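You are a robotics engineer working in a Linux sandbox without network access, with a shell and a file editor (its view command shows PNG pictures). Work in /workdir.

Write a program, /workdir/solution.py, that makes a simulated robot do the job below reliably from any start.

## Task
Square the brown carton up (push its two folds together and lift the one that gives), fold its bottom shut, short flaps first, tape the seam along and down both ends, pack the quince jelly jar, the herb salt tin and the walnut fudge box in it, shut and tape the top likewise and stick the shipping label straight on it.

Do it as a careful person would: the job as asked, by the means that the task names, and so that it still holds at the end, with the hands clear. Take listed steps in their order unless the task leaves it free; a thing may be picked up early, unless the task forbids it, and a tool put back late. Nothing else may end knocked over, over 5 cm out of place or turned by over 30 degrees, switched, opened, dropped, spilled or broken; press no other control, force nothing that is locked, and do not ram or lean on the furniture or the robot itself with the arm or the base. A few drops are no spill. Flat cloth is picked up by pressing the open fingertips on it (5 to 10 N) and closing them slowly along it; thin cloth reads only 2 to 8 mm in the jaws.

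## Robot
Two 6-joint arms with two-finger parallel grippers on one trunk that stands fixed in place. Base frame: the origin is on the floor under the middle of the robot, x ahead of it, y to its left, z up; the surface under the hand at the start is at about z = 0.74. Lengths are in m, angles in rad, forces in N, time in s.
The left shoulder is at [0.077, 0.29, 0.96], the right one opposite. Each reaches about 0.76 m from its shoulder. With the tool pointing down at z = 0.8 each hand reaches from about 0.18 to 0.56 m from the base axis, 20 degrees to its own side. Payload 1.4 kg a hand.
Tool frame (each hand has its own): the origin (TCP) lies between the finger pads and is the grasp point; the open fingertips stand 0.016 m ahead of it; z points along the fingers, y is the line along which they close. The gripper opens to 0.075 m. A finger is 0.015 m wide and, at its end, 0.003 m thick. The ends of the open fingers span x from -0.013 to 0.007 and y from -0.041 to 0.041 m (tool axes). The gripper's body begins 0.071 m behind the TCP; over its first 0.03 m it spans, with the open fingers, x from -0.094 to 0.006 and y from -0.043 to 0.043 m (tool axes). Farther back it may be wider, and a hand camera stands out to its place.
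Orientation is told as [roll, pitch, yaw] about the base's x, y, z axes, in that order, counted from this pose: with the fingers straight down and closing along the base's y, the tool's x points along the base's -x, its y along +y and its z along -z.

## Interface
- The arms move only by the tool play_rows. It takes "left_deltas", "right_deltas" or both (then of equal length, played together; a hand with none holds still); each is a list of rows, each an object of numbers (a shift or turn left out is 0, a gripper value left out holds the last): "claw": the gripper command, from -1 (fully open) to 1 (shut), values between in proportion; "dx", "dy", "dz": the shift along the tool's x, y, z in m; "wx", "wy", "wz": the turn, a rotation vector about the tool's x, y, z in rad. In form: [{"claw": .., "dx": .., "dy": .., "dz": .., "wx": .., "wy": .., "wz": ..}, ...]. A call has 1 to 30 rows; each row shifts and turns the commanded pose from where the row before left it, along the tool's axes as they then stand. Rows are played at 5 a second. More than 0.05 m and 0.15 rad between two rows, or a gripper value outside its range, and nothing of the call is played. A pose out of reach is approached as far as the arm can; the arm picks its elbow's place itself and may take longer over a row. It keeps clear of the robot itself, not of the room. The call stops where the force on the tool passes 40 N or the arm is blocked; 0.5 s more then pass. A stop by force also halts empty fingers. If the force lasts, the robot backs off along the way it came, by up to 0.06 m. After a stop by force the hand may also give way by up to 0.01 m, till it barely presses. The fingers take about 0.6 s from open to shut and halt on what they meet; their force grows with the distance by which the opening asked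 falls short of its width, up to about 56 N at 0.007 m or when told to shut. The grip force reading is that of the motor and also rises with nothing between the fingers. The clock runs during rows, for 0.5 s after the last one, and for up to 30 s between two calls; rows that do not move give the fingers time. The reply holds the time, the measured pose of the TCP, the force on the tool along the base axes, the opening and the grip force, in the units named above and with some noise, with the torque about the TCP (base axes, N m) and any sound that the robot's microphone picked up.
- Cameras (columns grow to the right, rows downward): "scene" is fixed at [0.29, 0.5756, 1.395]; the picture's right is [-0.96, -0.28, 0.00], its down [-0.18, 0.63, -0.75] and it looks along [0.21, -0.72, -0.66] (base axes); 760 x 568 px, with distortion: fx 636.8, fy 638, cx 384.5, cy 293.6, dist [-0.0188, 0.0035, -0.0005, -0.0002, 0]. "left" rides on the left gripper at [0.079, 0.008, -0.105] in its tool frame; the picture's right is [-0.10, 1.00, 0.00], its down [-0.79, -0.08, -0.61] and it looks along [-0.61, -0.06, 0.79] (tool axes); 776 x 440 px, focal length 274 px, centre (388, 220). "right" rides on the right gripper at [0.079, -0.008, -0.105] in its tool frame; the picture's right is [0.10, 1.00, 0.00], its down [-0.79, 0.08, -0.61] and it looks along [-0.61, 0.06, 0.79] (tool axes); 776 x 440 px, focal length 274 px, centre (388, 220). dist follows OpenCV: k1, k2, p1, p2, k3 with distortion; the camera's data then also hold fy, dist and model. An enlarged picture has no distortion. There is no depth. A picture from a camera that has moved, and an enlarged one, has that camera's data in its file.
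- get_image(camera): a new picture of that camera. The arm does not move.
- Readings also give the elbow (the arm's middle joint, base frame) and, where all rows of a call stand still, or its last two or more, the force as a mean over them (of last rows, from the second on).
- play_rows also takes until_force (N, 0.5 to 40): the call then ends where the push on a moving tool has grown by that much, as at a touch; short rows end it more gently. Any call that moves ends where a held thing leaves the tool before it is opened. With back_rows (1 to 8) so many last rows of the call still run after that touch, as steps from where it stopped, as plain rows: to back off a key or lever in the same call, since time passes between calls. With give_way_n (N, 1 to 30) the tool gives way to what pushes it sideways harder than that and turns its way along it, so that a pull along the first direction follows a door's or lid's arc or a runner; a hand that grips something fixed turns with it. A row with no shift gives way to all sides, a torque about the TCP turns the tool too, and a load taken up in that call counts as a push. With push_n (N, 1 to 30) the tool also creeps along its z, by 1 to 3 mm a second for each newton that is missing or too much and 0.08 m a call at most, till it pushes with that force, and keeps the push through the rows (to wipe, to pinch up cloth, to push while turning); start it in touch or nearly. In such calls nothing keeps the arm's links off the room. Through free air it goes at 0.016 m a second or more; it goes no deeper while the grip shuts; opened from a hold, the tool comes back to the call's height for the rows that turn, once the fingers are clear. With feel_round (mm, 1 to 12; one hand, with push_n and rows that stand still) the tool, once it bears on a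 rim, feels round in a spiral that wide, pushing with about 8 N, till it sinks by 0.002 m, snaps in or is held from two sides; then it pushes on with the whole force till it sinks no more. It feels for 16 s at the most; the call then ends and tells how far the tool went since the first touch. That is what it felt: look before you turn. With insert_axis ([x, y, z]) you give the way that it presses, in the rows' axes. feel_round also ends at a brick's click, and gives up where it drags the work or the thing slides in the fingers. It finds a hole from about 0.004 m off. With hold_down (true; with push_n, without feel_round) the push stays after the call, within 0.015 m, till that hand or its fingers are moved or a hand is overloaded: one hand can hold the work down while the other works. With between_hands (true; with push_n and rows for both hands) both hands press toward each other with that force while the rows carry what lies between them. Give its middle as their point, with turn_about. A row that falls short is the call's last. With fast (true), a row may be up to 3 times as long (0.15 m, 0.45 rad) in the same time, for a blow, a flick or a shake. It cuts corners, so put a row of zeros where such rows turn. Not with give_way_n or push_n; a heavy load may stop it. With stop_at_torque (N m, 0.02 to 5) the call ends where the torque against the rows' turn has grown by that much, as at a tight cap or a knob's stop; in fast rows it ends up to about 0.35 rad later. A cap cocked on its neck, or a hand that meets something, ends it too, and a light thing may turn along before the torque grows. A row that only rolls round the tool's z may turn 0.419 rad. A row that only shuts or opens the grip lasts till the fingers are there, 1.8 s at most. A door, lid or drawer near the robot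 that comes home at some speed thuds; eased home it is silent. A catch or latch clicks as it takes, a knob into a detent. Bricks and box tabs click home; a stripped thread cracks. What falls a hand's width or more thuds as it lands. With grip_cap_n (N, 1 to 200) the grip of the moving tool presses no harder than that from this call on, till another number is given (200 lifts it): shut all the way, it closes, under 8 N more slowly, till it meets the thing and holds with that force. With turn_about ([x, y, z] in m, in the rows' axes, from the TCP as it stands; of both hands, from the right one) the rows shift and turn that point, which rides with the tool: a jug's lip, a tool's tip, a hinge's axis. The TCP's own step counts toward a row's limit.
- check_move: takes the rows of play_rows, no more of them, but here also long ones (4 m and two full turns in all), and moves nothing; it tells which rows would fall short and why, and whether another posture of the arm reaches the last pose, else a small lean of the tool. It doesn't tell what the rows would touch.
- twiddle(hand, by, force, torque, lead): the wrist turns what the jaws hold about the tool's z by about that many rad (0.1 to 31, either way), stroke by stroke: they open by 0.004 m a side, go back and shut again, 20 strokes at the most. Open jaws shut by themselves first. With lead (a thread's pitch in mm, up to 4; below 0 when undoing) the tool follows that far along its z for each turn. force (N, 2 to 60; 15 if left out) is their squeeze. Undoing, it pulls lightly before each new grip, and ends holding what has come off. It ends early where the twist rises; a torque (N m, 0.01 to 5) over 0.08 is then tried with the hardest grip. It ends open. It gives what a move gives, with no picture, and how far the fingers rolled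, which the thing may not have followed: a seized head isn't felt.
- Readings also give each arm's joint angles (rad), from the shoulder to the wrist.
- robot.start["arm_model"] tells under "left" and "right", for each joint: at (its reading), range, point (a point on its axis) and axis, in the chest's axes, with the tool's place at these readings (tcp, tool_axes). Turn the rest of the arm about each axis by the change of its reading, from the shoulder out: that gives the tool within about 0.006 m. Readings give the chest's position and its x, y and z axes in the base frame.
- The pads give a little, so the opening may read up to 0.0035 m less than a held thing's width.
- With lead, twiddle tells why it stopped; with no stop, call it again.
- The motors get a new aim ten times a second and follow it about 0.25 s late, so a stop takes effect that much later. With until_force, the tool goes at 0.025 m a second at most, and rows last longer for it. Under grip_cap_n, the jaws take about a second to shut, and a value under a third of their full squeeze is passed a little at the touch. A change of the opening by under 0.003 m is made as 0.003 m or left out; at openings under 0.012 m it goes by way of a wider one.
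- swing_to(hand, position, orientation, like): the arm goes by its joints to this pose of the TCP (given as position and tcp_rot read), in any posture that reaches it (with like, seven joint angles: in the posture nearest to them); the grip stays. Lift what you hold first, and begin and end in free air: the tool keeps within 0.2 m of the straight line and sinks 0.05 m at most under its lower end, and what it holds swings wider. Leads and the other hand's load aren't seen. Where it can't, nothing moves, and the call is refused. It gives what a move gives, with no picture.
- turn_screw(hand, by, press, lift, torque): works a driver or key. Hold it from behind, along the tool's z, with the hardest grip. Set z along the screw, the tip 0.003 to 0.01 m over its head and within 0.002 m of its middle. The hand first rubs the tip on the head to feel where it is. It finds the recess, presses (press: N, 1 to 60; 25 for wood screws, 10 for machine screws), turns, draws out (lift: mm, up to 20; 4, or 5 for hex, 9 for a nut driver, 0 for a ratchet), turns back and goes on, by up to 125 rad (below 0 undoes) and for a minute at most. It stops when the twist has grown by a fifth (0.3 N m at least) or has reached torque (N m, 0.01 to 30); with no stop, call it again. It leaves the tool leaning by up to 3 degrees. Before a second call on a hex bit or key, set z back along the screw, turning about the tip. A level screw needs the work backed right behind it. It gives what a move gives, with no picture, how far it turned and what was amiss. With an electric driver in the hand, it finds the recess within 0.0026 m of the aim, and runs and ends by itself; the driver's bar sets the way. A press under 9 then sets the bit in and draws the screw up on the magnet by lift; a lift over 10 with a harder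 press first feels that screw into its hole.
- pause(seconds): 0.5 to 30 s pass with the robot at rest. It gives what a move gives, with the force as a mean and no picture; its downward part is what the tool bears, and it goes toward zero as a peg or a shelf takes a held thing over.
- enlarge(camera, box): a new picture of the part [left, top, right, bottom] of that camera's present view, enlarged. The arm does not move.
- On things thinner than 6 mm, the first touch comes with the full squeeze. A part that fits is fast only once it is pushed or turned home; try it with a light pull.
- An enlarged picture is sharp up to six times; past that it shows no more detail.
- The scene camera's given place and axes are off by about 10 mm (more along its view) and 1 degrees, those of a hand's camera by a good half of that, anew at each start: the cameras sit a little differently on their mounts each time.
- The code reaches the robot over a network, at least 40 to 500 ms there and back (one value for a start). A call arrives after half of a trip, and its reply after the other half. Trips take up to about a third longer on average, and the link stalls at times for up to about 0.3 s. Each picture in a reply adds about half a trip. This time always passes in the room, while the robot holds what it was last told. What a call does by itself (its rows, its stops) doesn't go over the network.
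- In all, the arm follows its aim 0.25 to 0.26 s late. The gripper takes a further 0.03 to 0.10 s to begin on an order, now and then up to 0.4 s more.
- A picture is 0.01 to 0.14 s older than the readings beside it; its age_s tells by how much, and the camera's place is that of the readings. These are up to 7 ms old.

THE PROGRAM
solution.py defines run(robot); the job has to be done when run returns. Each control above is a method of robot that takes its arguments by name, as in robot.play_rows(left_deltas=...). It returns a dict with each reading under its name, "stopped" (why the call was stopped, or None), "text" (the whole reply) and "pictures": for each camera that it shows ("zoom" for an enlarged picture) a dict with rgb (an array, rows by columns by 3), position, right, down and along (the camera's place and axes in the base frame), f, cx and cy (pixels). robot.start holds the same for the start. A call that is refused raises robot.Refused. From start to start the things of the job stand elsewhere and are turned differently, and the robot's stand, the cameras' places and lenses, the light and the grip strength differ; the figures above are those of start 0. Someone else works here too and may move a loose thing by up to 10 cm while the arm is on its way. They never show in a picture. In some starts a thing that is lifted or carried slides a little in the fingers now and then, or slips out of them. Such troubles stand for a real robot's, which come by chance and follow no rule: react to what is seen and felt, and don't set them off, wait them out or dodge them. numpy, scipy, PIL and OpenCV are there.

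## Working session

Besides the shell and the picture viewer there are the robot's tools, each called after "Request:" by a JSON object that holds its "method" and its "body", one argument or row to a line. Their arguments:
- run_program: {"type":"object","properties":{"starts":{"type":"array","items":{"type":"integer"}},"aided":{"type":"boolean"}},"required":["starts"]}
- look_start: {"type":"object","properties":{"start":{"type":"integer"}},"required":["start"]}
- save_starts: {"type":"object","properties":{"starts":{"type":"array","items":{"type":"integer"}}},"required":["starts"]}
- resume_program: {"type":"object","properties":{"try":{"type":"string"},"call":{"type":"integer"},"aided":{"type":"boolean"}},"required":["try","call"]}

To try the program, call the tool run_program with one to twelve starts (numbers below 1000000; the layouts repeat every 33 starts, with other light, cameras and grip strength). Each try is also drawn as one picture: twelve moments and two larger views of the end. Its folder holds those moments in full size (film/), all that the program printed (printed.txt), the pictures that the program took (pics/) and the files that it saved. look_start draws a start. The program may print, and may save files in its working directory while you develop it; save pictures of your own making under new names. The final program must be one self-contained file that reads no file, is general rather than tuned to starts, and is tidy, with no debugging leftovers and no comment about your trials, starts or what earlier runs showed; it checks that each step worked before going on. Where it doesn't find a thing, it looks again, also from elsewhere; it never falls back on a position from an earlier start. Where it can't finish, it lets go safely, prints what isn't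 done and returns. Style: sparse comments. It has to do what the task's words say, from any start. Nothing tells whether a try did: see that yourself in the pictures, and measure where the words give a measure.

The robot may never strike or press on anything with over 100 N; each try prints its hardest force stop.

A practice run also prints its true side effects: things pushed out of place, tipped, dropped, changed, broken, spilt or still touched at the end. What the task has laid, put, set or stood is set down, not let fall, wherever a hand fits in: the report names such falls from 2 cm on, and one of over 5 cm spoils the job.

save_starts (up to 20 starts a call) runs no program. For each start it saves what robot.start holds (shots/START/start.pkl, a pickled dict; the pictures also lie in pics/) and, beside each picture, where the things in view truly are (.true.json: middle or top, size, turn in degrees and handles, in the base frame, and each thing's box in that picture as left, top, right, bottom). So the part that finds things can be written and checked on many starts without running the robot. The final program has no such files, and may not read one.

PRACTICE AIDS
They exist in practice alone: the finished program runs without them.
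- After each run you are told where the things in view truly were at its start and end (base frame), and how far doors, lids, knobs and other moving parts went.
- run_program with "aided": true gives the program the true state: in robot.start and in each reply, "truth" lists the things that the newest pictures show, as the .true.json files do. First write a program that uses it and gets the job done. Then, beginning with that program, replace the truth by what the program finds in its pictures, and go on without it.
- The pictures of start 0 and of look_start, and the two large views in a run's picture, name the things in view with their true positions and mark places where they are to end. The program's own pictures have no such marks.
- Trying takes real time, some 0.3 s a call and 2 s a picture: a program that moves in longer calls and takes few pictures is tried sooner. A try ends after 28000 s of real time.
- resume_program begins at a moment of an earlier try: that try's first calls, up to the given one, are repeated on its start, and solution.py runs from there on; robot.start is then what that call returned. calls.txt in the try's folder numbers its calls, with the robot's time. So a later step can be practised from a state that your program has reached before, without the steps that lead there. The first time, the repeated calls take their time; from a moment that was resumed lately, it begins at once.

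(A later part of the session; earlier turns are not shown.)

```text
truly, at the start (base frame, m): brown carton middle [0.427, -0.097, 0.742], turned -85.0 degrees; quince jelly jar middle [0.446, 0.132, 0.777], turned -101.0 degrees; brown carton inside top [0.38, -0.101, 0.816], turned -85.0 degrees; herb salt tin middle [0.439, 0.212, 0.77], turned -90.0 degrees; walnut fudge box middle [0.337, 0.16, 0.758], turned 11.0 degrees; shipping label middle [0.553, 0.185, 0.815], turned -118.0 degrees; brown carton left bottom flap middle [0.338, -0.072, 0.748], turned to 0.0 degrees (shut 90.0, open 0.0); brown carton front bottom flap middle [0.337, -0.105, 0.742], turned to 0.0 degrees (shut 90.0, open 0.0); brown carton back bottom flap middle [0.35, -0.25, 0.751], turned to 0.0 degrees (shut 90.0, open 0.0); brown carton left wall middle [0.424, -0.065, 0.748], turned to 2.0 degrees (shut 90.0, open 0.0); brown carton right bottom flap middle [0.357, -0.282, 0.744], turned to -0.0 degrees (shut 90.0, open 0.0); brown carton back wall middle [0.44, -0.242, 0.751], turned to 178.0 degrees (shut 90.0, open 0.0); brown carton right wall middle [0.442, -0.274, 0.744], turned to 2.0 degrees (shut 90.0, open 0.0); brown carton left top flap middle [0.51, -0.057, 0.748], turned to 0.0 degrees (shut 90.0, open 0.0); brown carton front top flap middle [0.516, -0.089, 0.742], turned to 0.0 degrees (shut 90.0, open 0.0); brown carton back top flap middle [0.529, -0.234, 0.751], turned to 0.0 degrees (shut 90.0, open 0.0)
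truly, at the end (base frame, m): brown carton middle [0.486, -0.124, 0.866], turned 122.0 degrees; quince jelly jar middle [0.326, 0.262, 0.777], turned -110.0 degrees; brown carton inside top [0.423, -0.163, 0.914], turned 122.0 degrees; walnut fudge box middle [0.337, 0.16, 0.758], turned 11.0 degrees; brown carton back bottom flap middle [0.352, -0.196, 0.956], turned to -5.1 degrees (shut 90.0, open 0.0); brown carton front bottom flap middle [0.489, -0.122, 0.956], turned to -4.9 degrees (shut 90.0, open 0.0); brown carton right bottom flap middle [0.365, -0.069, 0.953], turned to 0.6 degrees (shut 90.0, open 0.0); brown carton left bottom flap middle [0.477, -0.25, 0.953], turned to 0.0 degrees (shut 90.0, open 0.0); brown carton back wall middle [0.355, -0.194, 0.866], turned to 94.1 degrees (shut 90.0, open 0.0); brown carton right wall middle [0.364, -0.068, 0.866], turned to 85.9 degrees (shut 90.0, open 0.0); brown carton left wall middle [0.477, -0.25, 0.866], turned to 85.9 degrees (shut 90.0, open 0.0); brown carton front top flap middle [0.486, -0.124, 0.776], turned to 0.4 degrees (shut 90.0, open 0.0); brown carton right top flap middle [0.365, -0.069, 0.78], turned to 1.1 degrees (shut 90.0, open 0.0); brown carton back top flap middle [0.356, -0.194, 0.776], turned to 1.4 degrees (shut 90.0, open 0.0); brown carton left top flap middle [0.478, -0.251, 0.78], turned to -1.3 degrees (shut 90.0, open 0.0); label stand middle [0.579, 0.171, 0.777], turned -118.0 degrees
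truly, parts that move: brown carton left bottom flap turns from 90 (shut) to 0 (open) degrees: 0 at the start, 0 to 0 on the way, 0 at the end; brown carton front bottom flap turns from 90 (shut) to 0 (open) degrees: 0 at the start, -16.5 to 0.1 on the way, -4.9 at the end; brown carton back bottom flap turns from 90 (shut) to 0 (open) degrees: 0 at the start, -16.3 to 0 on the way, -5.1 at the end; brown carton left wall turns from 90 (shut) to 0 (open) degrees: 2 at the start, 2 to 135 on the way, 85.9 at the end; brown carton right bottom flap turns from 90 (shut) to 0 (open) degrees: -0 at the start, -0.1 to 3.3 on the way, 0.6 at the end; brown carton back wall turns from 90 (shut) to 0 (open) degrees: 178 at the start, 45 to 178 on the way, 94.1 at the end; brown carton right wall turns from 90 (shut) to 0 (open) degrees: 2 at the start, 2 to 135 on the way, 85.9 at the end; brown carton left top flap turns from 90 (shut) to 0 (open) degrees: 0 at the start, -1.4 to 0 on the way, -1.3 at the end

start 157: the program ran to its end; ended at 264 s after 167 calls; force stops 0; side effects: none; picture: runs/090_start157/film.png
truly, at the start (base frame, m): brown carton middle [0.446, -0.051, 0.742], turned -60.0 degrees; quince jelly jar middle [0.437, 0.115, 0.777], turned -108.0 degrees; brown carton inside top [0.405, -0.075, 0.816], turned -60.0 degrees; herb salt tin middle [0.44, 0.205, 0.77], turned -112.0 degrees; walnut fudge box middle [0.332, 0.191, 0.758], turned -96.0 degrees; shipping label middle [0.599, 0.132, 0.815], turned -53.0 degrees; brown carton left bottom flap middle [0.355, -0.066, 0.748], turned to 0.0 degrees (shut 90.0, open 0.0); brown carton front bottom flap middle [0.368, -0.096, 0.742], turned to 0.0 degrees (shut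 90.0, open 0.0); brown carton left wall middle [0.429, -0.023, 0.748], turned to 2.0 degrees (shut 90.0, open 0.0); brown carton back bottom flap middle [0.441, -0.221, 0.751], turned to 0.0 degrees (shut 90.0, open 0.0); brown carton right bottom flap middle [0.461, -0.248, 0.744], turned to -0.0 degrees (shut 90.0, open 0.0); brown carton back wall middle [0.519, -0.176, 0.751], turned to 178.0 degrees (shut 90.0, open 0.0); brown carton left top flap middle [0.504, 0.021, 0.748], turned to 0.0 degrees (shut 90.0, open 0.0); brown carton right wall middle [0.536, -0.204, 0.744], turned to 2.0 degrees (shut 90.0, open 0.0); brown carton front top flap middle [0.524, -0.005, 0.742], turned to 0.0 degrees (shut 90.0, open 0.0); brown carton back top flap middle [0.597, -0.13, 0.751], turned to 0.0 degrees (shut 90.0, open 0.0)
truly, at the end (base frame, m): brown carton middle [0.482, -0.126, 0.866], turned 122.0 degrees; quince jelly jar middle [0.548, 0.26, 0.777], turned -78.0 degrees; brown carton inside top [0.419, -0.165, 0.914], turned 122.0 degrees; walnut fudge box middle [0.332, 0.191, 0.758], turned -96.0 degrees; shipping label middle [0.599, 0.132, 0.815], turned -53.0 degrees; brown carton back bottom flap middle [0.348, -0.198, 0.956], turned to -4.9 degrees (shut 90.0, open 0.0); brown carton right bottom flap middle [0.361, -0.071, 0.953], turned to 1.1 degrees (shut 90.0, open 0.0); brown carton front bottom flap middle [0.485, -0.124, 0.956], turned to -6.1 degrees (shut 90.0, open 0.0); brown carton left bottom flap middle [0.472, -0.253, 0.953], turned to 0.0 degrees (shut 90.0, open 0.0); brown carton back wall middle [0.351, -0.197, 0.866], turned to 93.6 degrees (shut 90.0, open 0.0); brown carton right wall middle [0.36, -0.071, 0.866], turned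 to 86.4 degrees (shut 90.0, open 0.0); brown carton left wall middle [0.472, -0.253, 0.866], turned to 86.4 degrees (shut 90.0, open 0.0); brown carton right top flap middle [0.361, -0.071, 0.78], turned to 0.7 degrees (shut 90.0, open 0.0); brown carton front top flap middle [0.481, -0.127, 0.776], turned to 0.8 degrees (shut 90.0, open 0.0); brown carton back top flap middle [0.351, -0.197, 0.776], turned to -0.4 degrees (shut 90.0, open 0.0); brown carton left top flap middle [0.473, -0.253, 0.78], turned to -1.2 degrees (shut 90.0, open 0.0)
truly, parts that move: brown carton left bottom flap turns from 90 (shut) to 0 (open) degrees: 0 at the start, 0 to 0 on the way, 0 at the end; brown carton front bottom flap turns from 90 (shut) to 0 (open) degrees: 0 at the start, -17.9 to 0.1 on the way, -6.1 at the end; brown carton left wall turns from 90 (shut) to 0 (open) degrees: 2 at the start, 2 to 135 on the way, 86.4 at the end; brown carton back bottom flap turns from 90 (shut) to 0 (open) degrees: 0 at the start, -16.2 to 3.2 on the way, -4.9 at the end; brown carton right bottom flap turns from 90 (shut) to 0 (open) degrees: -0 at the start, -0 to 7.1 on the way, 1.1 at the end; brown carton back wall turns from 90 (shut) to 0 (open) degrees: 178 at the start, 45 to 178 on the way, 93.6 at the end; brown carton left top flap turns from 90 (shut) to 0 (open) degrees: 0 at the start, -1.2 to 0 on the way, -1.2 at the end; brown carton right wall turns from 90 (shut) to 0 (open) degrees: 2 at the start, 2 to 135 on the way, 86.4 at the end

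start 114: the program ran to its end; ended at 267 s after 148 calls; force stops 0; side effects: none; picture: runs/090_start114/film.png
truly, at the start (base frame, m): quince jelly jar middle [0.504, 0.052, 0.777], turned -75.0 degrees; brown carton inside top [0.446, -0.109, 0.816], turned -116.0 degrees; herb salt tin middle [0.504, 0.151, 0.77], turned -79.0 degrees; walnut fudge box middle [0.406, 0.082, 0.758], turned -73.0 degrees; shipping label middle [0.616, 0.069, 0.815], turned -98.0 degrees; brown carton back bottom flap middle [0.344, -0.22, 0.751], turned to 0.0 degrees (shut 90.0, open 0.0); brown carton right bottom flap middle [0.334, -0.252, 0.744], turned to -0.0 degrees (shut 90.0, open 0.0); brown carton front bottom flap middle [0.407, -0.09, 0.742], turned to 0.0 degrees (shut 90.0, open 0.0); brown carton left bottom flap middle [0.425, -0.062, 0.748], turned to 0.0 degrees (shut 90.0, open 0.0); brown carton back wall middle [0.425, -0.26, 0.751], turned to 178.0 degrees (shut 90.0, open 0.0); brown carton right wall middle [0.411, -0.289, 0.744], turned to 2.0 degrees (shut 90.0, open 0.0); brown carton left wall middle [0.503, -0.1, 0.748], turned to 2.0 degrees (shut 90.0, open 0.0); brown carton back top flap middle [0.506, -0.299, 0.751], turned to 0.0 degrees (shut 90.0, open 0.0); brown carton right top flap middle [0.489, -0.326, 0.744], turned to -0.0 degrees (shut 90.0, open 0.0); brown carton front top flap middle [0.569, -0.168, 0.742], turned to 0.0 degrees (shut 90.0, open 0.0); brown carton left top flap middle [0.58, -0.137, 0.748], turned to 0.0 degrees (shut 90.0, open 0.0)
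truly, at the end (base frame, m): brown carton middle [0.484, -0.118, 0.866], turned 123.0 degrees; quince jelly jar middle [0.544, 0.246, 0.777], turned -65.0 degrees; brown carton inside top [0.422, -0.158, 0.914], turned 123.0 degrees; herb salt tin middle [0.504, 0.151, 0.77], turned -79.0 degrees; shipping label middle [0.616, 0.069, 0.815], turned -98.0 degrees; brown carton back bottom flap middle [0.351, -0.193, 0.956], turned to -6.3 degrees (shut 90.0, open 0.0); brown carton front bottom flap middle [0.487, -0.117, 0.956], turned to -5.1 degrees (shut 90.0, open 0.0); brown carton right bottom flap middle [0.362, -0.065, 0.953], turned to 0.7 degrees (shut 90.0, open 0.0); brown carton left bottom flap middle [0.477, -0.245, 0.953], turned to 0.0 degrees (shut 90.0, open 0.0); brown carton back wall middle [0.354, -0.19, 0.866], turned to 93.8 degrees (shut 90.0, open 0.0); brown carton right wall middle [0.362, -0.064, 0.866], turned to 86.2 degrees (shut 90.0, open 0.0); brown carton left wall middle [0.477, -0.245, 0.866], turned to 86.2 degrees (shut 90.0, open 0.0); brown carton right top flap middle [0.362, -0.065, 0.78], turned to 1.0 degrees (shut 90.0, open 0.0); brown carton front top flap middle [0.484, -0.118, 0.776], turned to -0.4 degrees (shut 90.0, open 0.0); brown carton back top flap middle [0.354, -0.19, 0.776], turned to 0.2 degrees (shut 90.0, open 0.0); brown carton left top flap middle [0.477, -0.245, 0.78], turned to -1.3 degrees (shut 90.0, open 0.0)
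truly, parts that move: brown carton back bottom flap turns from 90 (shut) to 0 (open) degrees: 0 at the start, -18.2 to 1.5 on the way, -6.3 at the end; brown carton right bottom flap turns from 90 (shut) to 0 (open) degrees: -0 at the start, -0 to 2.1 on the way, 0.7 at the end; brown carton front bottom flap turns from 90 (shut) to 0 (open) degrees: 0 at the start, -16.3 to 0 on the way, -5.1 at the end; brown carton left bottom flap turns from 90 (shut) to 0 (open) degrees: 0 at the start, 0 to 0 on the way, 0 at the end; brown carton back wall turns from 90 (shut) to 0 (open) degrees: 178 at the start, 45 to 178 on the way, 93.8 at the end; brown carton right wall turns from 90 (shut) to 0 (open) degrees: 2 at the start, 2 to 135 on the way, 86.2 at the end; brown carton left wall turns from 90 (shut) to 0 (open) degrees: 2 at the start, 2 to 135 on the way, 86.2 at the end; brown carton back top flap turns from 90 (shut) to 0 (open) degrees: 0 at the start, -0.3 to 0.2 on the way, 0.2 at the end

start 115: the program ran to its end; ended at 500 s after 327 calls; force stops 0; side effects: none; picture: runs/090_start115/film.png
truly, at the start (base frame, m): brown carton middle [0.504, -0.198, 0.742], turned -99.0 degrees; quince jelly jar middle [0.449, 0.02, 0.777], turned -95.0 degrees; brown carton inside top [0.458, -0.191, 0.816], turned -99.0 degrees; herb salt tin middle [0.415, 0.137, 0.77], turned -98.0 degrees; walnut fudge box middle [0.325, 0.097, 0.758], turned 109.0 degrees; shipping label middle [0.553, 0.039, 0.815], turned -109.0 degrees; brown carton left bottom flap middle [0.424, -0.153, 0.748], turned to 0.0 degrees (shut 90.0, open 0.0); brown carton front bottom flap middle [0.415, -0.185, 0.742], turned to 0.0 degrees (shut 90.0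, open 0.0); brown carton back bottom flap middle [0.394, -0.328, 0.751], turned to 0.0 degrees (shut 90.0, open 0.0); brown carton left wall middle [0.509, -0.166, 0.748], turned to 2.0 degrees (shut 90.0, open 0.0); brown carton right bottom flap middle [0.393, -0.361, 0.744], turned to -0.0 degrees (shut 90.0, open 0.0); brown carton back wall middle [0.483, -0.342, 0.751], turned to 178.0 degrees (shut 90.0, open 0.0); brown carton right wall middle [0.478, -0.374, 0.744], turned to 2.0 degrees (shut 90.0, open 0.0); brown carton left top flap middle [0.594, -0.179, 0.748], turned to 0.0 degrees (shut 90.0, open 0.0); brown carton front top flap middle [0.593, -0.212, 0.742], turned to 0.0 degrees (shut 90.0, open 0.0); label stand middle [0.581, 0.03, 0.777], turned -109.0 degrees
truly, at the end (base frame, m): brown carton middle [0.514, -0.137, 0.742], turned -92.0 degrees; quince jelly jar middle [0.36, -0.023, 0.766], turned -55.0 degrees; brown carton inside top [0.467, -0.135, 0.816], turned -92.0 degrees; herb salt tin middle [0.429, 0.152, 0.77], turned -98.0 degrees; walnut fudge box middle [0.325, 0.097, 0.758], turned 109.0 degrees; shipping label middle [0.553, 0.039, 0.815], turned -109.0 degrees; brown carton back bottom flap middle [0.419, -0.274, 0.783], turned to 0.0 degrees (shut 90.0, open 0.0); brown carton right bottom flap middle [0.422, -0.309, 0.761], turned to 0.5 degrees (shut 90.0, open 0.0); brown carton left bottom flap middle [0.429, -0.098, 0.764], turned to -0.2 degrees (shut 90.0, open 0.0); brown carton back wall middle [0.509, -0.277, 0.783], turned to 165.2 degrees (shut 90.0, open 0.0); brown carton front bottom flap middle [0.424, -0.134, 0.742], turned to -0.0 degrees (shut 90.0, open 0.0); red tape gun middle [0.321, -0.517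, 0.769], turned 11.0 degrees; brown carton right wall middle [0.508, -0.312, 0.76], turned to 14.8 degrees (shut 90.0, open 0.0); brown carton left wall middle [0.515, -0.101, 0.764], turned to 14.8 degrees (shut 90.0, open 0.0)
truly, parts that move: brown carton left bottom flap turns from 90 (shut) to 0 (open) degrees: 0 at the start, -0.2 to 0.8 on the way, -0.2 at the end; brown carton front bottom flap turns from 90 (shut) to 0 (open) degrees: 0 at the start, 0 to 1.4 on the way, -0 at the end; brown carton back bottom flap turns from 90 (shut) to 0 (open) degrees: 0 at the start, 0 to 0 on the way, 0 at the end; brown carton left wall turns from 90 (shut) to 0 (open) degrees: 2 at the start, 2 to 50 on the way, 14.8 at the end; brown carton right bottom flap turns from 90 (shut) to 0 (open) degrees: -0 at the start, -0 to 0.5 on the way, 0.5 at the end; brown carton back wall turns from 90 (shut) to 0 (open) degrees: 178 at the start, 130 to 178 on the way, 165.2 at the end; brown carton right wall turns from 90 (shut) to 0 (open) degrees: 2 at the start, 2 to 50 on the way, 14.8 at the end; brown carton left top flap turns from 90 (shut) to 0 (open) degrees: 0 at the start, 0 to 0 on the way, 0 at the end
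```

```bash
cd /workdir; for s in 134 135 142 146 117; do echo == $s; sed -n '/MARK s1/,/MARK stood/p' runs/090_start$s/log.txt | grep -v "eased\|unpinned\|MARK\|(touch\|open_up?\|slide_flat?\|pick_up\|Starting" | sed -e 's/up=-*0.00 //; s/ rot=.*//' | cut -c1-135 | head -42; done
```

```text
== 134
[71 155s] put_down box at [325 103] moved [-5  3] err [ 1.  -0.1] -0.5 tilt 0 1
[80 165s] (pin -0.1270 0.0029) [ 428 -254  746] yaw=-96 wall=2.0  l:[  26 -125    6] e=[3 1 2] r:[255 -72  40] e=[-2 -2  0]
[85 171s] (pin -0.1250 0.0034) [ 430 -256  746] yaw=-95 wall=2.0  l:[  28 -125   12] e=[7 1 8] r:[253 -76  39] e=[-2 -3 -1]
[90 177s] (pin -0.1270 0.0063) [ 429 -255  746] yaw=-95 wall=2.0  l:[  25 -128    5] e=[4 0 1] r:[254 -75  39] e=[-2 -3 -1]
[95 182s] (pin -0.1226 0.0036) [ 432 -258  746] yaw=-95 wall=2.0  l:[  26 -124   12] e=[8 1 8] r:[251 -80  38] e=[-2 -3 -1]
[100 188s] (pin -0.1246 0.0046) [ 432 -257  746] yaw=-95 wall=2.0  l:[  22 -128    5] e=[ 4 -1  1] r:[251 -80  38] e=[-2 -4 -2]
[105 194s] (pin -0.1213 0.0029) [ 432 -257  746] yaw=-95 wall=2.0  l:[  22 -125    6] e=[4 0 2] r:[251 -81  38] e=[-2 -4 -2]
[112 204s] (18 0.0068 0.0033) [ 435 -249  765] yaw=-95 up=-0.01 wall=16.4  l:[  26 -121    5] e=[0 6 3] r:[243 -79  39] e=[ 0 -1 -3]
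[114 206s] (36 0.0084 0.0063) [ 438 -238  783] yaw=-95 up=-0.01 wall=32.0 lb=3 l:[  26 -122    5] e=[-1  7  3] r:[226 -80  75] e=[ 6  2
[116 208s] (58 0.0120 0.0190) [ 443 -222  798] yaw=-93 up=0.01 wall=45.5 lb=4 rb=4 l:[  27 -122    6] e=[-2 11  4] r:[202 -82  98] e=[ 
[125 220s] open_up [ 441 -242  765] yaw=-94 wall=16.5  | err=[ 1.9  0.2 -0.1]
[133 234s] (pin -0.1210 0.0000) [ 441 -242  764] yaw=-94 wall=16.4  l:[  27 -119    5] e=[4 0 2] r:[250 -71  75] e=[-1 -1  0]
[141 244s] (36 0.0065 0.0085) [ 446 -226  791] yaw=-94 wall=40.4  l:[  28 -117    7] e=[2 6 3] r:[210 -75  85] e=[-7 -3  5]
[143 246s] (58 0.0120 0.0184) [ 452 -214  802] yaw=-92 up=0.03 wall=44.8 lb=5 l:[  29 -117    5] e=[ 1 12  5] r:[200 -77  92] e=[ 15   
[152 258s] open_up [ 452 -234  765] yaw=-93 wall=17.1  | err=[1.4 0.3 0.3]
[160 272s] (pin -0.1210 0.0000) [ 452 -234  765] yaw=-93 wall=17.1  l:[  27 -118    5] e=[4 1 1] r:[249 -73  77] e=[-1 -2 -1]
[167 282s] (36 0.0010 0.0151) [ 453 -217  793] yaw=-92 wall=42.6  l:[  28 -118    6] e=[6 1 2] r:[200 -79  84] e=[-14  -8   4]
[169 284s] (58 0.0037 0.0062) [ 457 -202  806] yaw=-91 up=0.01 wall=55.0  l:[  28 -119    5] e=[5 4 2] r:[178 -80 103] e=[ 0 -4 -5]
[171 286s] (103 0.0042 0.0068) [ 459 -145  814] yaw=-91 wall=102.2 rb=4 l:[  28 -119    6] e=[5 4 2] r:[ 84 -83 128] e=[ 2 -7 -1]
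[180 298s] open_up [ 458 -212  794] yaw=-91 wall=44.5  | err=[ 1.8  5.9 -1.1]
[184 306s] stand_up? [ 458 -212  794] yaw=-91 wall=44.5  | err=[ 0.5  5.3 -2. ]
[190 321s] (stood) [ 426 -159  868] yaw=135 up=-1.00 wall=48.3  l:[ 440 -162  185] e=[ 2  3 -1] r:[ 5 56 38] e=[2 2 2]
[192 323s] (let go) [ 426 -156  866] yaw=135 up=-1.00 wall=48.3  l:[ 435 -158  193] e=[ 2  3 -1] r:[ 0 57 38] e=[0 0 1]
[196 326s] stand_up [ 426 -156  866] yaw=135 up=-1.00 wall=48.3  | err=[0.5 0.8 0.1]
== 135
[67 174s] put_down jar at [526 181] moved [-4  1] err [0.3 0.2] -0.0 tilt 0 1
[76 188s] (pin -0.1270 0.0001) [ 444 -240  746] yaw=-90 wall=2.0  l:[  23 -125    6] e=[2 2 3] r:[254 -74  39] e=[-2 -2 -1]
[84 201s] (18 0.0077 0.0050) [ 446 -230  765] yaw=-90 wall=16.9  l:[  28 -119    8] e=[ 0 10  4] r:[242 -75  41] e=[-4 -3 -3]
[86 204s] (36 0.0096 0.0031) [ 447 -220  783] yaw=-90 wall=32.9  l:[  28 -118    8] e=[-1 12  4] r:[224 -76  77] e=[ 2 -1 -2]
[88 207s] (58 0.0124 0.0168) [ 450 -205  798] yaw=-88 up=0.01 wall=45.2 lb=4 l:[  30 -118    7] e=[-1 15  5] r:[201 -78  97] e=[ 14   3
[97 221s] open_up [ 450 -225  765] yaw=-89 wall=17.2  | err=[ 0.5  5.2 -1.9]
[105 239s] (pin -0.1210 0.0000) [ 450 -225  765] yaw=-89 wall=17.2  l:[  24 -121    6] e=[ 3 -1  2] r:[244 -74  73] e=[-2 -3  0]
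[112 251s] (36 0.0007 0.0174) [ 450 -209  792] yaw=-89 wall=42.4  l:[  26 -121    7] e=[4 0 3] r:[198 -83  83] e=[-17 -10   4]
[121 266s] open_up [ 451 -225  765] yaw=-89 wall=17.1  | err=[-0.4  2.3 -5.2]
[129 284s] (pin -0.1210 0.0000) [ 452 -225  765] yaw=-89 wall=17.1  l:[  25 -121    6] e=[3 0 2] r:[247 -76  66] e=[-2 -2 -1]
[136 296s] (36 0.0006 0.0175) [ 452 -209  793] yaw=-89 wall=42.4  l:[  26 -121    8] e=[4 1 4] r:[198 -83  83] e=[-17  -9   4]
[145 311s] open_up [ 453 -225  765] yaw=-88 wall=17.0  | err=[-0.4  4.1 -5.1]
[153 328s] (pin -0.1210 0.0000) [ 454 -225  765] yaw=-88 wall=17.0  l:[  23 -122    6] e=[2 0 2] r:[246 -74  66] e=[-2 -1 -1]
[160 340s] (36 0.0010 0.0168) [ 454 -209  793] yaw=-88 wall=42.2  l:[  25 -121    7] e=[4 1 3] r:[198 -83  83] e=[-16  -9   3]
[169 355s] open_up [ 456 -225  765] yaw=-88 wall=17.1  | err=[-0.3  2.4 -5.1]
[177 373s] (pin -0.1210 0.0000) [ 456 -225  765] yaw=-88 wall=17.1  l:[  24 -123    6] e=[ 2 -1  2] r:[247 -75  66] e=[-2 -2 -1]
[184 385s] (36 0.0006 0.0160) [ 456 -210  792] yaw=-88 wall=41.9  l:[  25 -122    7] e=[4 0 3] r:[199 -82  81] e=[-16  -8   2]
[193 400s] open_up [ 458 -226  765] yaw=-88 wall=17.0  | err=[-0.3  4.6 -5.1]
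[201 417s] (pin -0.1210 0.0000) [ 459 -227  764] yaw=-88 wall=16.7  l:[  24 -123    6] e=[ 3 -1  2] r:[244 -75  65] e=[-3 -1 -1]
[208 429s] (36 0.0005 0.0188) [ 459 -210  793] yaw=-88 wall=42.9  l:[  26 -123    7] e=[5 1 3] r:[196 -84  83] e=[-18 -10   4]
[217 444s] open_up [ 460 -227  765] yaw=-88 wall=17.1  | err=[-1.4  6.  -4.3]
[225 461s] (pin -0.1210 0.0000) [ 460 -227  765] yaw=-88 wall=17.1  l:[  24 -122    6] e=[ 3 -1  2] r:[244 -74  68] e=[-3 -2 -1]
[232 473s] (36 0.0008 0.0188) [ 461 -210  793] yaw=-88 wall=43.4  l:[  26 -122    7] e=[4 0 3] r:[195 -84  84] e=[-18 -11   3]
[244 500s] open_up [ 462 -227  765] yaw=-88 wall=17.5  | err=[ 0.7  1.4 -0.9]
[252 516s] (pin -0.1210 0.0000) [ 463 -227  765] yaw=-88 wall=17.3  l:[  23 -124    6] e=[ 2 -2  2] r:[246 -73  75] e=[-3 -1  0]
[261 531s] (36 0.0010 0.0156) [ 464 -211  793] yaw=-87 wall=42.5  l:[  25 -123    7] e=[ 4 -1  3] r:[197 -84  82] e=[-15  -9   2]
[263 533s] (58 0.0033 0.0076) [ 466 -196  805] yaw=-86 wall=55.2 rb=3 l:[  24 -124    4] e=[3 2 3] r:[175 -86 102] e=[-1 -5 -6]
[265 537s] (103 0.0043 0.0082) [ 463 -138  814] yaw=-86 wall=102.7 rb=6 l:[  25 -124    7] e=[4 3 3] r:[ 81 -88 127] e=[ 1 -8 -2]
[277 563s] open_up [ 468 -203  796] yaw=-86 wall=46.9  | err=[ 1.6  2.4 -0.2]
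[281 570s] stand_up? [ 468 -203  796] yaw=-86 wall=46.9  | err=[-1.4 -2.4  0.6]
[287 589s] (stood) [ 434 -163  874] yaw=135 up=-1.00 wall=51.6  l:[ 452 -158  170] e=[ 1  2 -2] r:[11 61 29] e=[ 2  1 -2]
[289 592s] (let go) [ 432 -159  866] yaw=134 up=-1.00 wall=51.7  l:[ 444 -144  192] e=[ 1  3 -2] r:[ 2 60 38] e=[ 0 -3  1]
[293 595s] stand_up [ 432 -159  866] yaw=134 up=-1.00 wall=51.7  | err=[-0.2  1.4  0.1]
== 142
[68 165s] put_down box at [264 165] moved [-6  5] err [ 3.2 -0.6] 0.9 tilt 0 1
[81 188s] put_down jar at [347 241] moved [-3  1] err [4.3 0. ] 0.0 tilt 0 1
[92 203s] (squeezed) [ 379 -212  747] yaw=-97 wall=2.0  l:[-107   -8   -2] e=[-1 -6 -1] r:[256  -1   4] e=[-5  0 -1]
[94 207s] (slid) [ 433 -179  749] yaw=-98 up=-0.01 wall=2.0  l:[-105   -8   -2] e=[ 2 -2  1] r:[256  -1   4] e=[-3  0  1]
[99 211s] slide_flat [ 432 -181  746] yaw=-98 wall=2.0  | err=[-2.8 -4.8 -0.3]
[108 226s] (pin -0.1270 0.0058) [ 432 -181  746] yaw=-98 wall=2.0  l:[  25 -129    4] e=[ 2 -2  1] r:[262 -74  40] e=[ 0 -1  0]
[113 233s] (pin -0.1229 0.0021) [ 435 -184  746] yaw=-97 wall=2.0  l:[  27 -126   12] e=[7 1 8] r:[259 -79  40] e=[ 0 -1  0]
[118 240s] (pin -0.1249 0.0049) [ 435 -184  746] yaw=-97 wall=2.0  l:[  22 -129    4] e=[ 2 -1  1] r:[260 -79  40] e=[ 0 -1  0]
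[123 247s] (pin -0.1215 0.0026) [ 436 -184  746] yaw=-97 wall=2.0  l:[  22 -126    5] e=[ 2 -1  1] r:[259 -80  40] e=[ 1 -1  0]
[131 260s] (18 0.0062 0.0039) [ 439 -175  765] yaw=-98 up=-0.01 wall=16.3  l:[  26 -122    5] e=[0 6 3] r:[243 -79  39] e=[-1  2 -3]
[133 262s] (36 0.0078 0.0129) [ 443 -167  780] yaw=-97 up=-0.01 wall=28.7 lb=4 l:[  27 -123    4] e=[-1  7  3] r:[231 -79  68] e=[ 8  7
[135 265s] (58 0.0116 0.0193) [ 449 -148  798] yaw=-96 up=0.01 wall=45.3 lb=4 rb=3 l:[  28 -123    6] e=[-3 11  3] r:[203 -82  97] e=[ 
[144 279s] open_up [ 447 -167  765] yaw=-96 wall=17.0  | err=[ 0.2  3.7 -5.2]
[152 296s] (pin -0.1210 0.0000) [ 447 -168  765] yaw=-96 wall=16.9  l:[  26 -126    4] e=[ 2 -1  1] r:[248 -70  69] e=[0 4 2]
[160 308s] (36 0.0014 0.0134) [ 450 -153  791] yaw=-96 wall=40.9  l:[  28 -127    5] e=[ 4 -1  1] r:[205 -86  82] e=[-12  -8   3]
[162 311s] (58 0.0049 0.0051) [ 455 -136  808] yaw=-94 up=0.03 wall=54.1  l:[  29 -127    3] e=[4 3 2] r:[181 -87 103] e=[ 0 -3 -4]
[164 314s] (103 0.0069 0.0019) [463 -76 815] yaw=-93 wall=101.7 rb=4 l:[  29 -127    5] e=[3 5 2] r:[ 87 -88 129] e=[ 0 -2  0]
[173 327s] open_up [ 459 -142  796] yaw=-93 wall=45.5  | err=[-0.5  5.6 -1.1]
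[177 336s] stand_up? [ 459 -142  796] yaw=-93 wall=45.5  | err=[-1.4  4.5 -1.4]
  TEXT 179 stopped in row 4 (right hand): the held thing left the tool; the commanded pose is now the measured one
[183 353s] (stood) [ 420 -158  872] yaw=156 up=-1.00 wall=49.4  l:[ 360 -312  159] e=[0 0 2] r:[-27  60  36] e=[1 1 0]
[185 356s] (let go) [ 414 -151  866] yaw=157 up=-1.00 wall=49.6  l:[ 330 -309  195] e=[0 0 2] r:[-38  66  38] e=[ 1 -1  1]
[189 358s] stand_up [ 414 -151  866] yaw=157 up=-1.00 wall=49.6  | err=[-1.6 -2.6  0.1]
== 146
[69 167s] put_down jar at [406 261] moved [-4  1] err [ 0.7 -1.7] 0.0 tilt 0 1
[78 180s] (pin -0.1270 0.0058) [ 450 -146  746] yaw=-79 wall=2.0  l:[  26 -126    5] e=[2 1 2] r:[256 -73  38] e=[-1 -2 -2]
[83 187s] (pin -0.1229 0.0034) [ 454 -149  746] yaw=-78 wall=2.0  l:[  26 -124   12] e=[8 1 8] r:[251 -79  38] e=[-2 -2 -2]
[88 194s] (pin -0.1249 0.0056) [ 453 -149  746] yaw=-78 wall=2.0  l:[  21 -127    5] e=[2 1 2] r:[251 -79  37] e=[-3 -3 -3]
[93 201s] (pin -0.1210 0.0024) [ 457 -151  746] yaw=-78 wall=2.0  l:[  23 -124   12] e=[8 2 8] r:[246 -83  37] e=[-3 -3 -3]
[98 208s] (pin -0.1230 0.0054) [ 456 -150  746] yaw=-78 wall=2.0  l:[  18 -127    5] e=[2 0 1] r:[247 -82  37] e=[-3 -3 -3]
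[103 216s] (pin -0.1192 0.0029) [ 459 -152  746] yaw=-78 wall=2.0  l:[  20 -125   11] e=[7 1 8] r:[244 -86  37] e=[-4 -3 -3]
[108 223s] (pin -0.1212 0.0051) [ 459 -152  746] yaw=-78 wall=2.0  l:[  15 -127    5] e=[2 0 1] r:[244 -86  36] e=[-4 -3 -4]
[113 230s] (pin -0.1177 0.0026) [ 462 -154  746] yaw=-77 wall=2.0  l:[  16 -124   12] e=[7 1 8] r:[240 -90  36] e=[-4 -3 -4]
[113 230s] HITCH the lower flap cannot be pinned
[114 230s] (HITCH the lower flap cannot be pinned) [ 462 -154  746] yaw=-77 wall=2.0  l:[  16 -124   12] e=[7 1 8] r:[240 -90  36] e=[-
[125 251s] persist [ 462 -155  746] yaw=-77 wall=2.0  | err=[ 0.8 -0.6 -0.2]
[134 266s] (pin -0.1270 0.0061) [ 462 -155  746] yaw=-77 wall=2.0  l:[  19 -128    2] e=[-3 -2 -1] r:[259 -68  39] e=[ 1  2 -1]
[139 273s] (pin -0.1227 0.0009) [ 465 -156  746] yaw=-77 wall=2.0  l:[  16 -125    4] e=[-3 -1  1] r:[258 -70  39] e=[ 2  3 -1]
[147 287s] (18 0.0026 0.0062) [ 466 -150  764] yaw=-76 wall=16.5  l:[  19 -126    5] e=[-2  0  2] r:[245 -75  44] e=[5 4 1]
[149 289s] (36 0.0041 0.0079) [ 466 -138  784] yaw=-75 wall=33.4  l:[  19 -127    6] e=[-3  1  2] r:[224 -80  79] e=[8 3 0]
[151 292s] (58 0.0057 0.0131) [ 463 -119  802] yaw=-75 wall=52.7  l:[  19 -127    6] e=[-3  3  2] r:[191 -80 114] e=[13  6  4]
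[153 295s] (103 0.0059 0.0028) [447 -61 815] yaw=-74 wall=102.6 rb=3 l:[  19 -127    6] e=[-3  3  2] r:[ 81 -85 130] e=[-1 -3  1]
[162 309s] open_up [ 465 -125  796] yaw=-74 wall=46.3  | err=[-1.9  2.4 -1.2]
[166 318s] stand_up? [ 465 -125  796] yaw=-74 wall=46.3  | err=[-0.   1.7 -1.3]
  TEXT 168 stopped in row 4 (right hand): the held thing left the tool; the commanded pose is now the measured one
[173 336s] (stood) [ 436 -166  868] yaw=135 up=-1.00 wall=50.8  l:[ 454 -160  182] e=[ 3  1 -1] r:[14 58 40] e=[ 1 -1  5]
[175 339s] (let go) [ 436 -161  866] yaw=135 up=-1.00 wall=50.7  l:[ 447 -157  193] e=[ 3  1 -1] r:[ 9 61 35] e=[ 0 -2 -2]
[179 342s] stand_up [ 436 -161  866] yaw=135 up=-1.00 wall=50.7  | err=[ 1.6 -0.4  0.1]
== 117
[67 158s] put_down jar at [325 182] moved [-5  2] err [-0.  -2.2] 0.0 tilt 0 1
[78 172s] (squeezed) [ 421 -284  746] yaw=-83 wall=2.0  l:[-106   -6    0] e=[ 3 -6  0] r:[253  -1   4] e=[-5  0 -1]
[80 175s] (slid) [ 436 -235  746] yaw=-82 wall=2.0  l:[-60  12  16] e=[29  2 15] r:[255  -2   7] e=[-23  -6   1]
[85 178s] slide_flat [ 436 -234  746] yaw=-82 wall=2.0  | err=[-0.4 -0.2 -0.1]
[94 191s] (pin -0.1270 0.0036) [ 436 -235  746] yaw=-82 wall=2.0  l:[  23 -128    5] e=[2 0 1] r:[257 -73  39] e=[ 0 -1 -1]
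[99 198s] (pin -0.1245 0.0031) [ 437 -236  746] yaw=-82 wall=2.0  l:[  25 -126   11] e=[6 0 7] r:[255 -75  39] e=[ 0 -1 -1]
[104 204s] (pin -0.1265 0.0036) [ 437 -236  746] yaw=-82 wall=2.0  l:[  22 -128    5] e=[2 0 1] r:[255 -76  39] e=[ 0 -1  0]
[111 214s] (18 0.0015 0.0072) [ 438 -231  763] yaw=-81 wall=15.2  l:[  24 -126    6] e=[4 3 3] r:[245 -75  41] e=[ 7  3 -2]
[113 217s] (36 0.0024 0.0096) [ 438 -221  783] yaw=-80 wall=32.7  l:[  24 -126    6] e=[3 4 3] r:[225 -78  77] e=[10  3 -2]
[115 219s] (58 0.0054 0.0180) [ 439 -203  801] yaw=-79 up=0.01 wall=47.6 lb=4 rb=3 l:[  23 -127    5] e=[2 7 3] r:[195 -81 100] e=[16  
[124 231s] open_up [ 444 -224  766] yaw=-79 wall=17.5  | err=[-7.5  7.3 -5.2]
[132 246s] (squeezed) [ 446 -232  763] yaw=-78 wall=15.6  l:[-107  -12    1] e=[ 9 -5  1] r:[248  -8   3] e=[-3 -2 -1]
[134 249s] (slid) [ 445 -251  766] yaw=-90 wall=17.2  l:[-105  -14    1] e=[10  1  4] r:[246  -7   7] e=[-6 -4 -1]
[139 253s] slide_flat [ 445 -251  765] yaw=-90 wall=17.2  | err=[-1.2  0.5 -1.7]
[147 267s] (pin -0.1210 0.0000) [ 445 -251  765] yaw=-90 wall=17.1  l:[  23 -119    5] e=[2 2 1] r:[250 -75  74] e=[-1 -2 -1]
[154 277s] (36 0.0042 0.0103) [ 448 -235  791] yaw=-90 wall=40.4  l:[  24 -117    6] e=[1 7 3] r:[207 -79  84] e=[-9 -4  5]
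[156 280s] (58 0.0088 0.0154) [ 454 -222  802] yaw=-88 up=0.01 wall=47.2 lb=5 rb=3 l:[  24 -118    5] e=[ 0 12  4] r:[193 -80  96] e=[1
  TEXT 157 stopped in row 8 (right hand): the arm was blocked (hand on something outside); the commanded pose is now the measured one
[157 283s] HITCH the arm was stopped (stopped in row 8 (right hand): the arm was blocked (hand on something outside); the commanded pos
[158 283s] (HITCH the arm was stopped (stopped in row 8 (right hand): the arm was blocked (hand on something outside); the commanded po
[169 301s] persist [ 471 -212  762] yaw=-91 wall=15.0  | err=[ 0.3 -0.7 -0.7]
[177 316s] (pin -0.1210 0.0000) [ 472 -213  762] yaw=-91 wall=15.0  l:[  22 -123    4] e=[ 2 -1  0] r:[256 -77  66] e=[ 4 -4 -4]
[187 330s] (36 0.0006 0.0146) [ 473 -197  793] yaw=-91 wall=42.2  l:[  22 -122    5] e=[3 0 1] r:[198 -85  82] e=[-14 -10   1]
[189 332s] (58 0.0022 0.0097) [ 475 -183  804] yaw=-90 wall=55.1  l:[  23 -123    4] e=[3 2 1] r:[175 -86 102] e=[ 1 -7 -8]
[191 335s] (103 0.0024 0.0122) [ 474 -127  815] yaw=-90 up=0.01 wall=102.5 bb=4 rb=7 lt=10 l:[  23 -122    6] e=[3 2 1] r:[ 81 -87 125]
[203 358s] open_up [ 476 -194  796] yaw=-90 wall=45.4  | err=[ 0.2  2.1 -0.6]
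[207 366s] stand_up? [ 476 -194  796] yaw=-90 wall=45.4  | err=[-2.4 -1.  -0.4]
[212 382s] (stood) [ 433 -160  871] yaw=135 up=-1.00 wall=54.0  l:[ 449 -149  178] e=[ 1  2 -3] r:[ 7 63 31] e=[-1  1  0]
[214 385s] (let go) [ 431 -160  866] yaw=136 up=-1.00 wall=53.6 bb=-4 l:[ 440 -159  190] e=[ 1  2 -3] r:[ 5 60 36] e=[0 0 0]
[218 387s] stand_up [ 432 -160  866] yaw=136 up=-1.00 wall=53.6 bb=-4 | err=[-2.5 -3.1  0.1]
```

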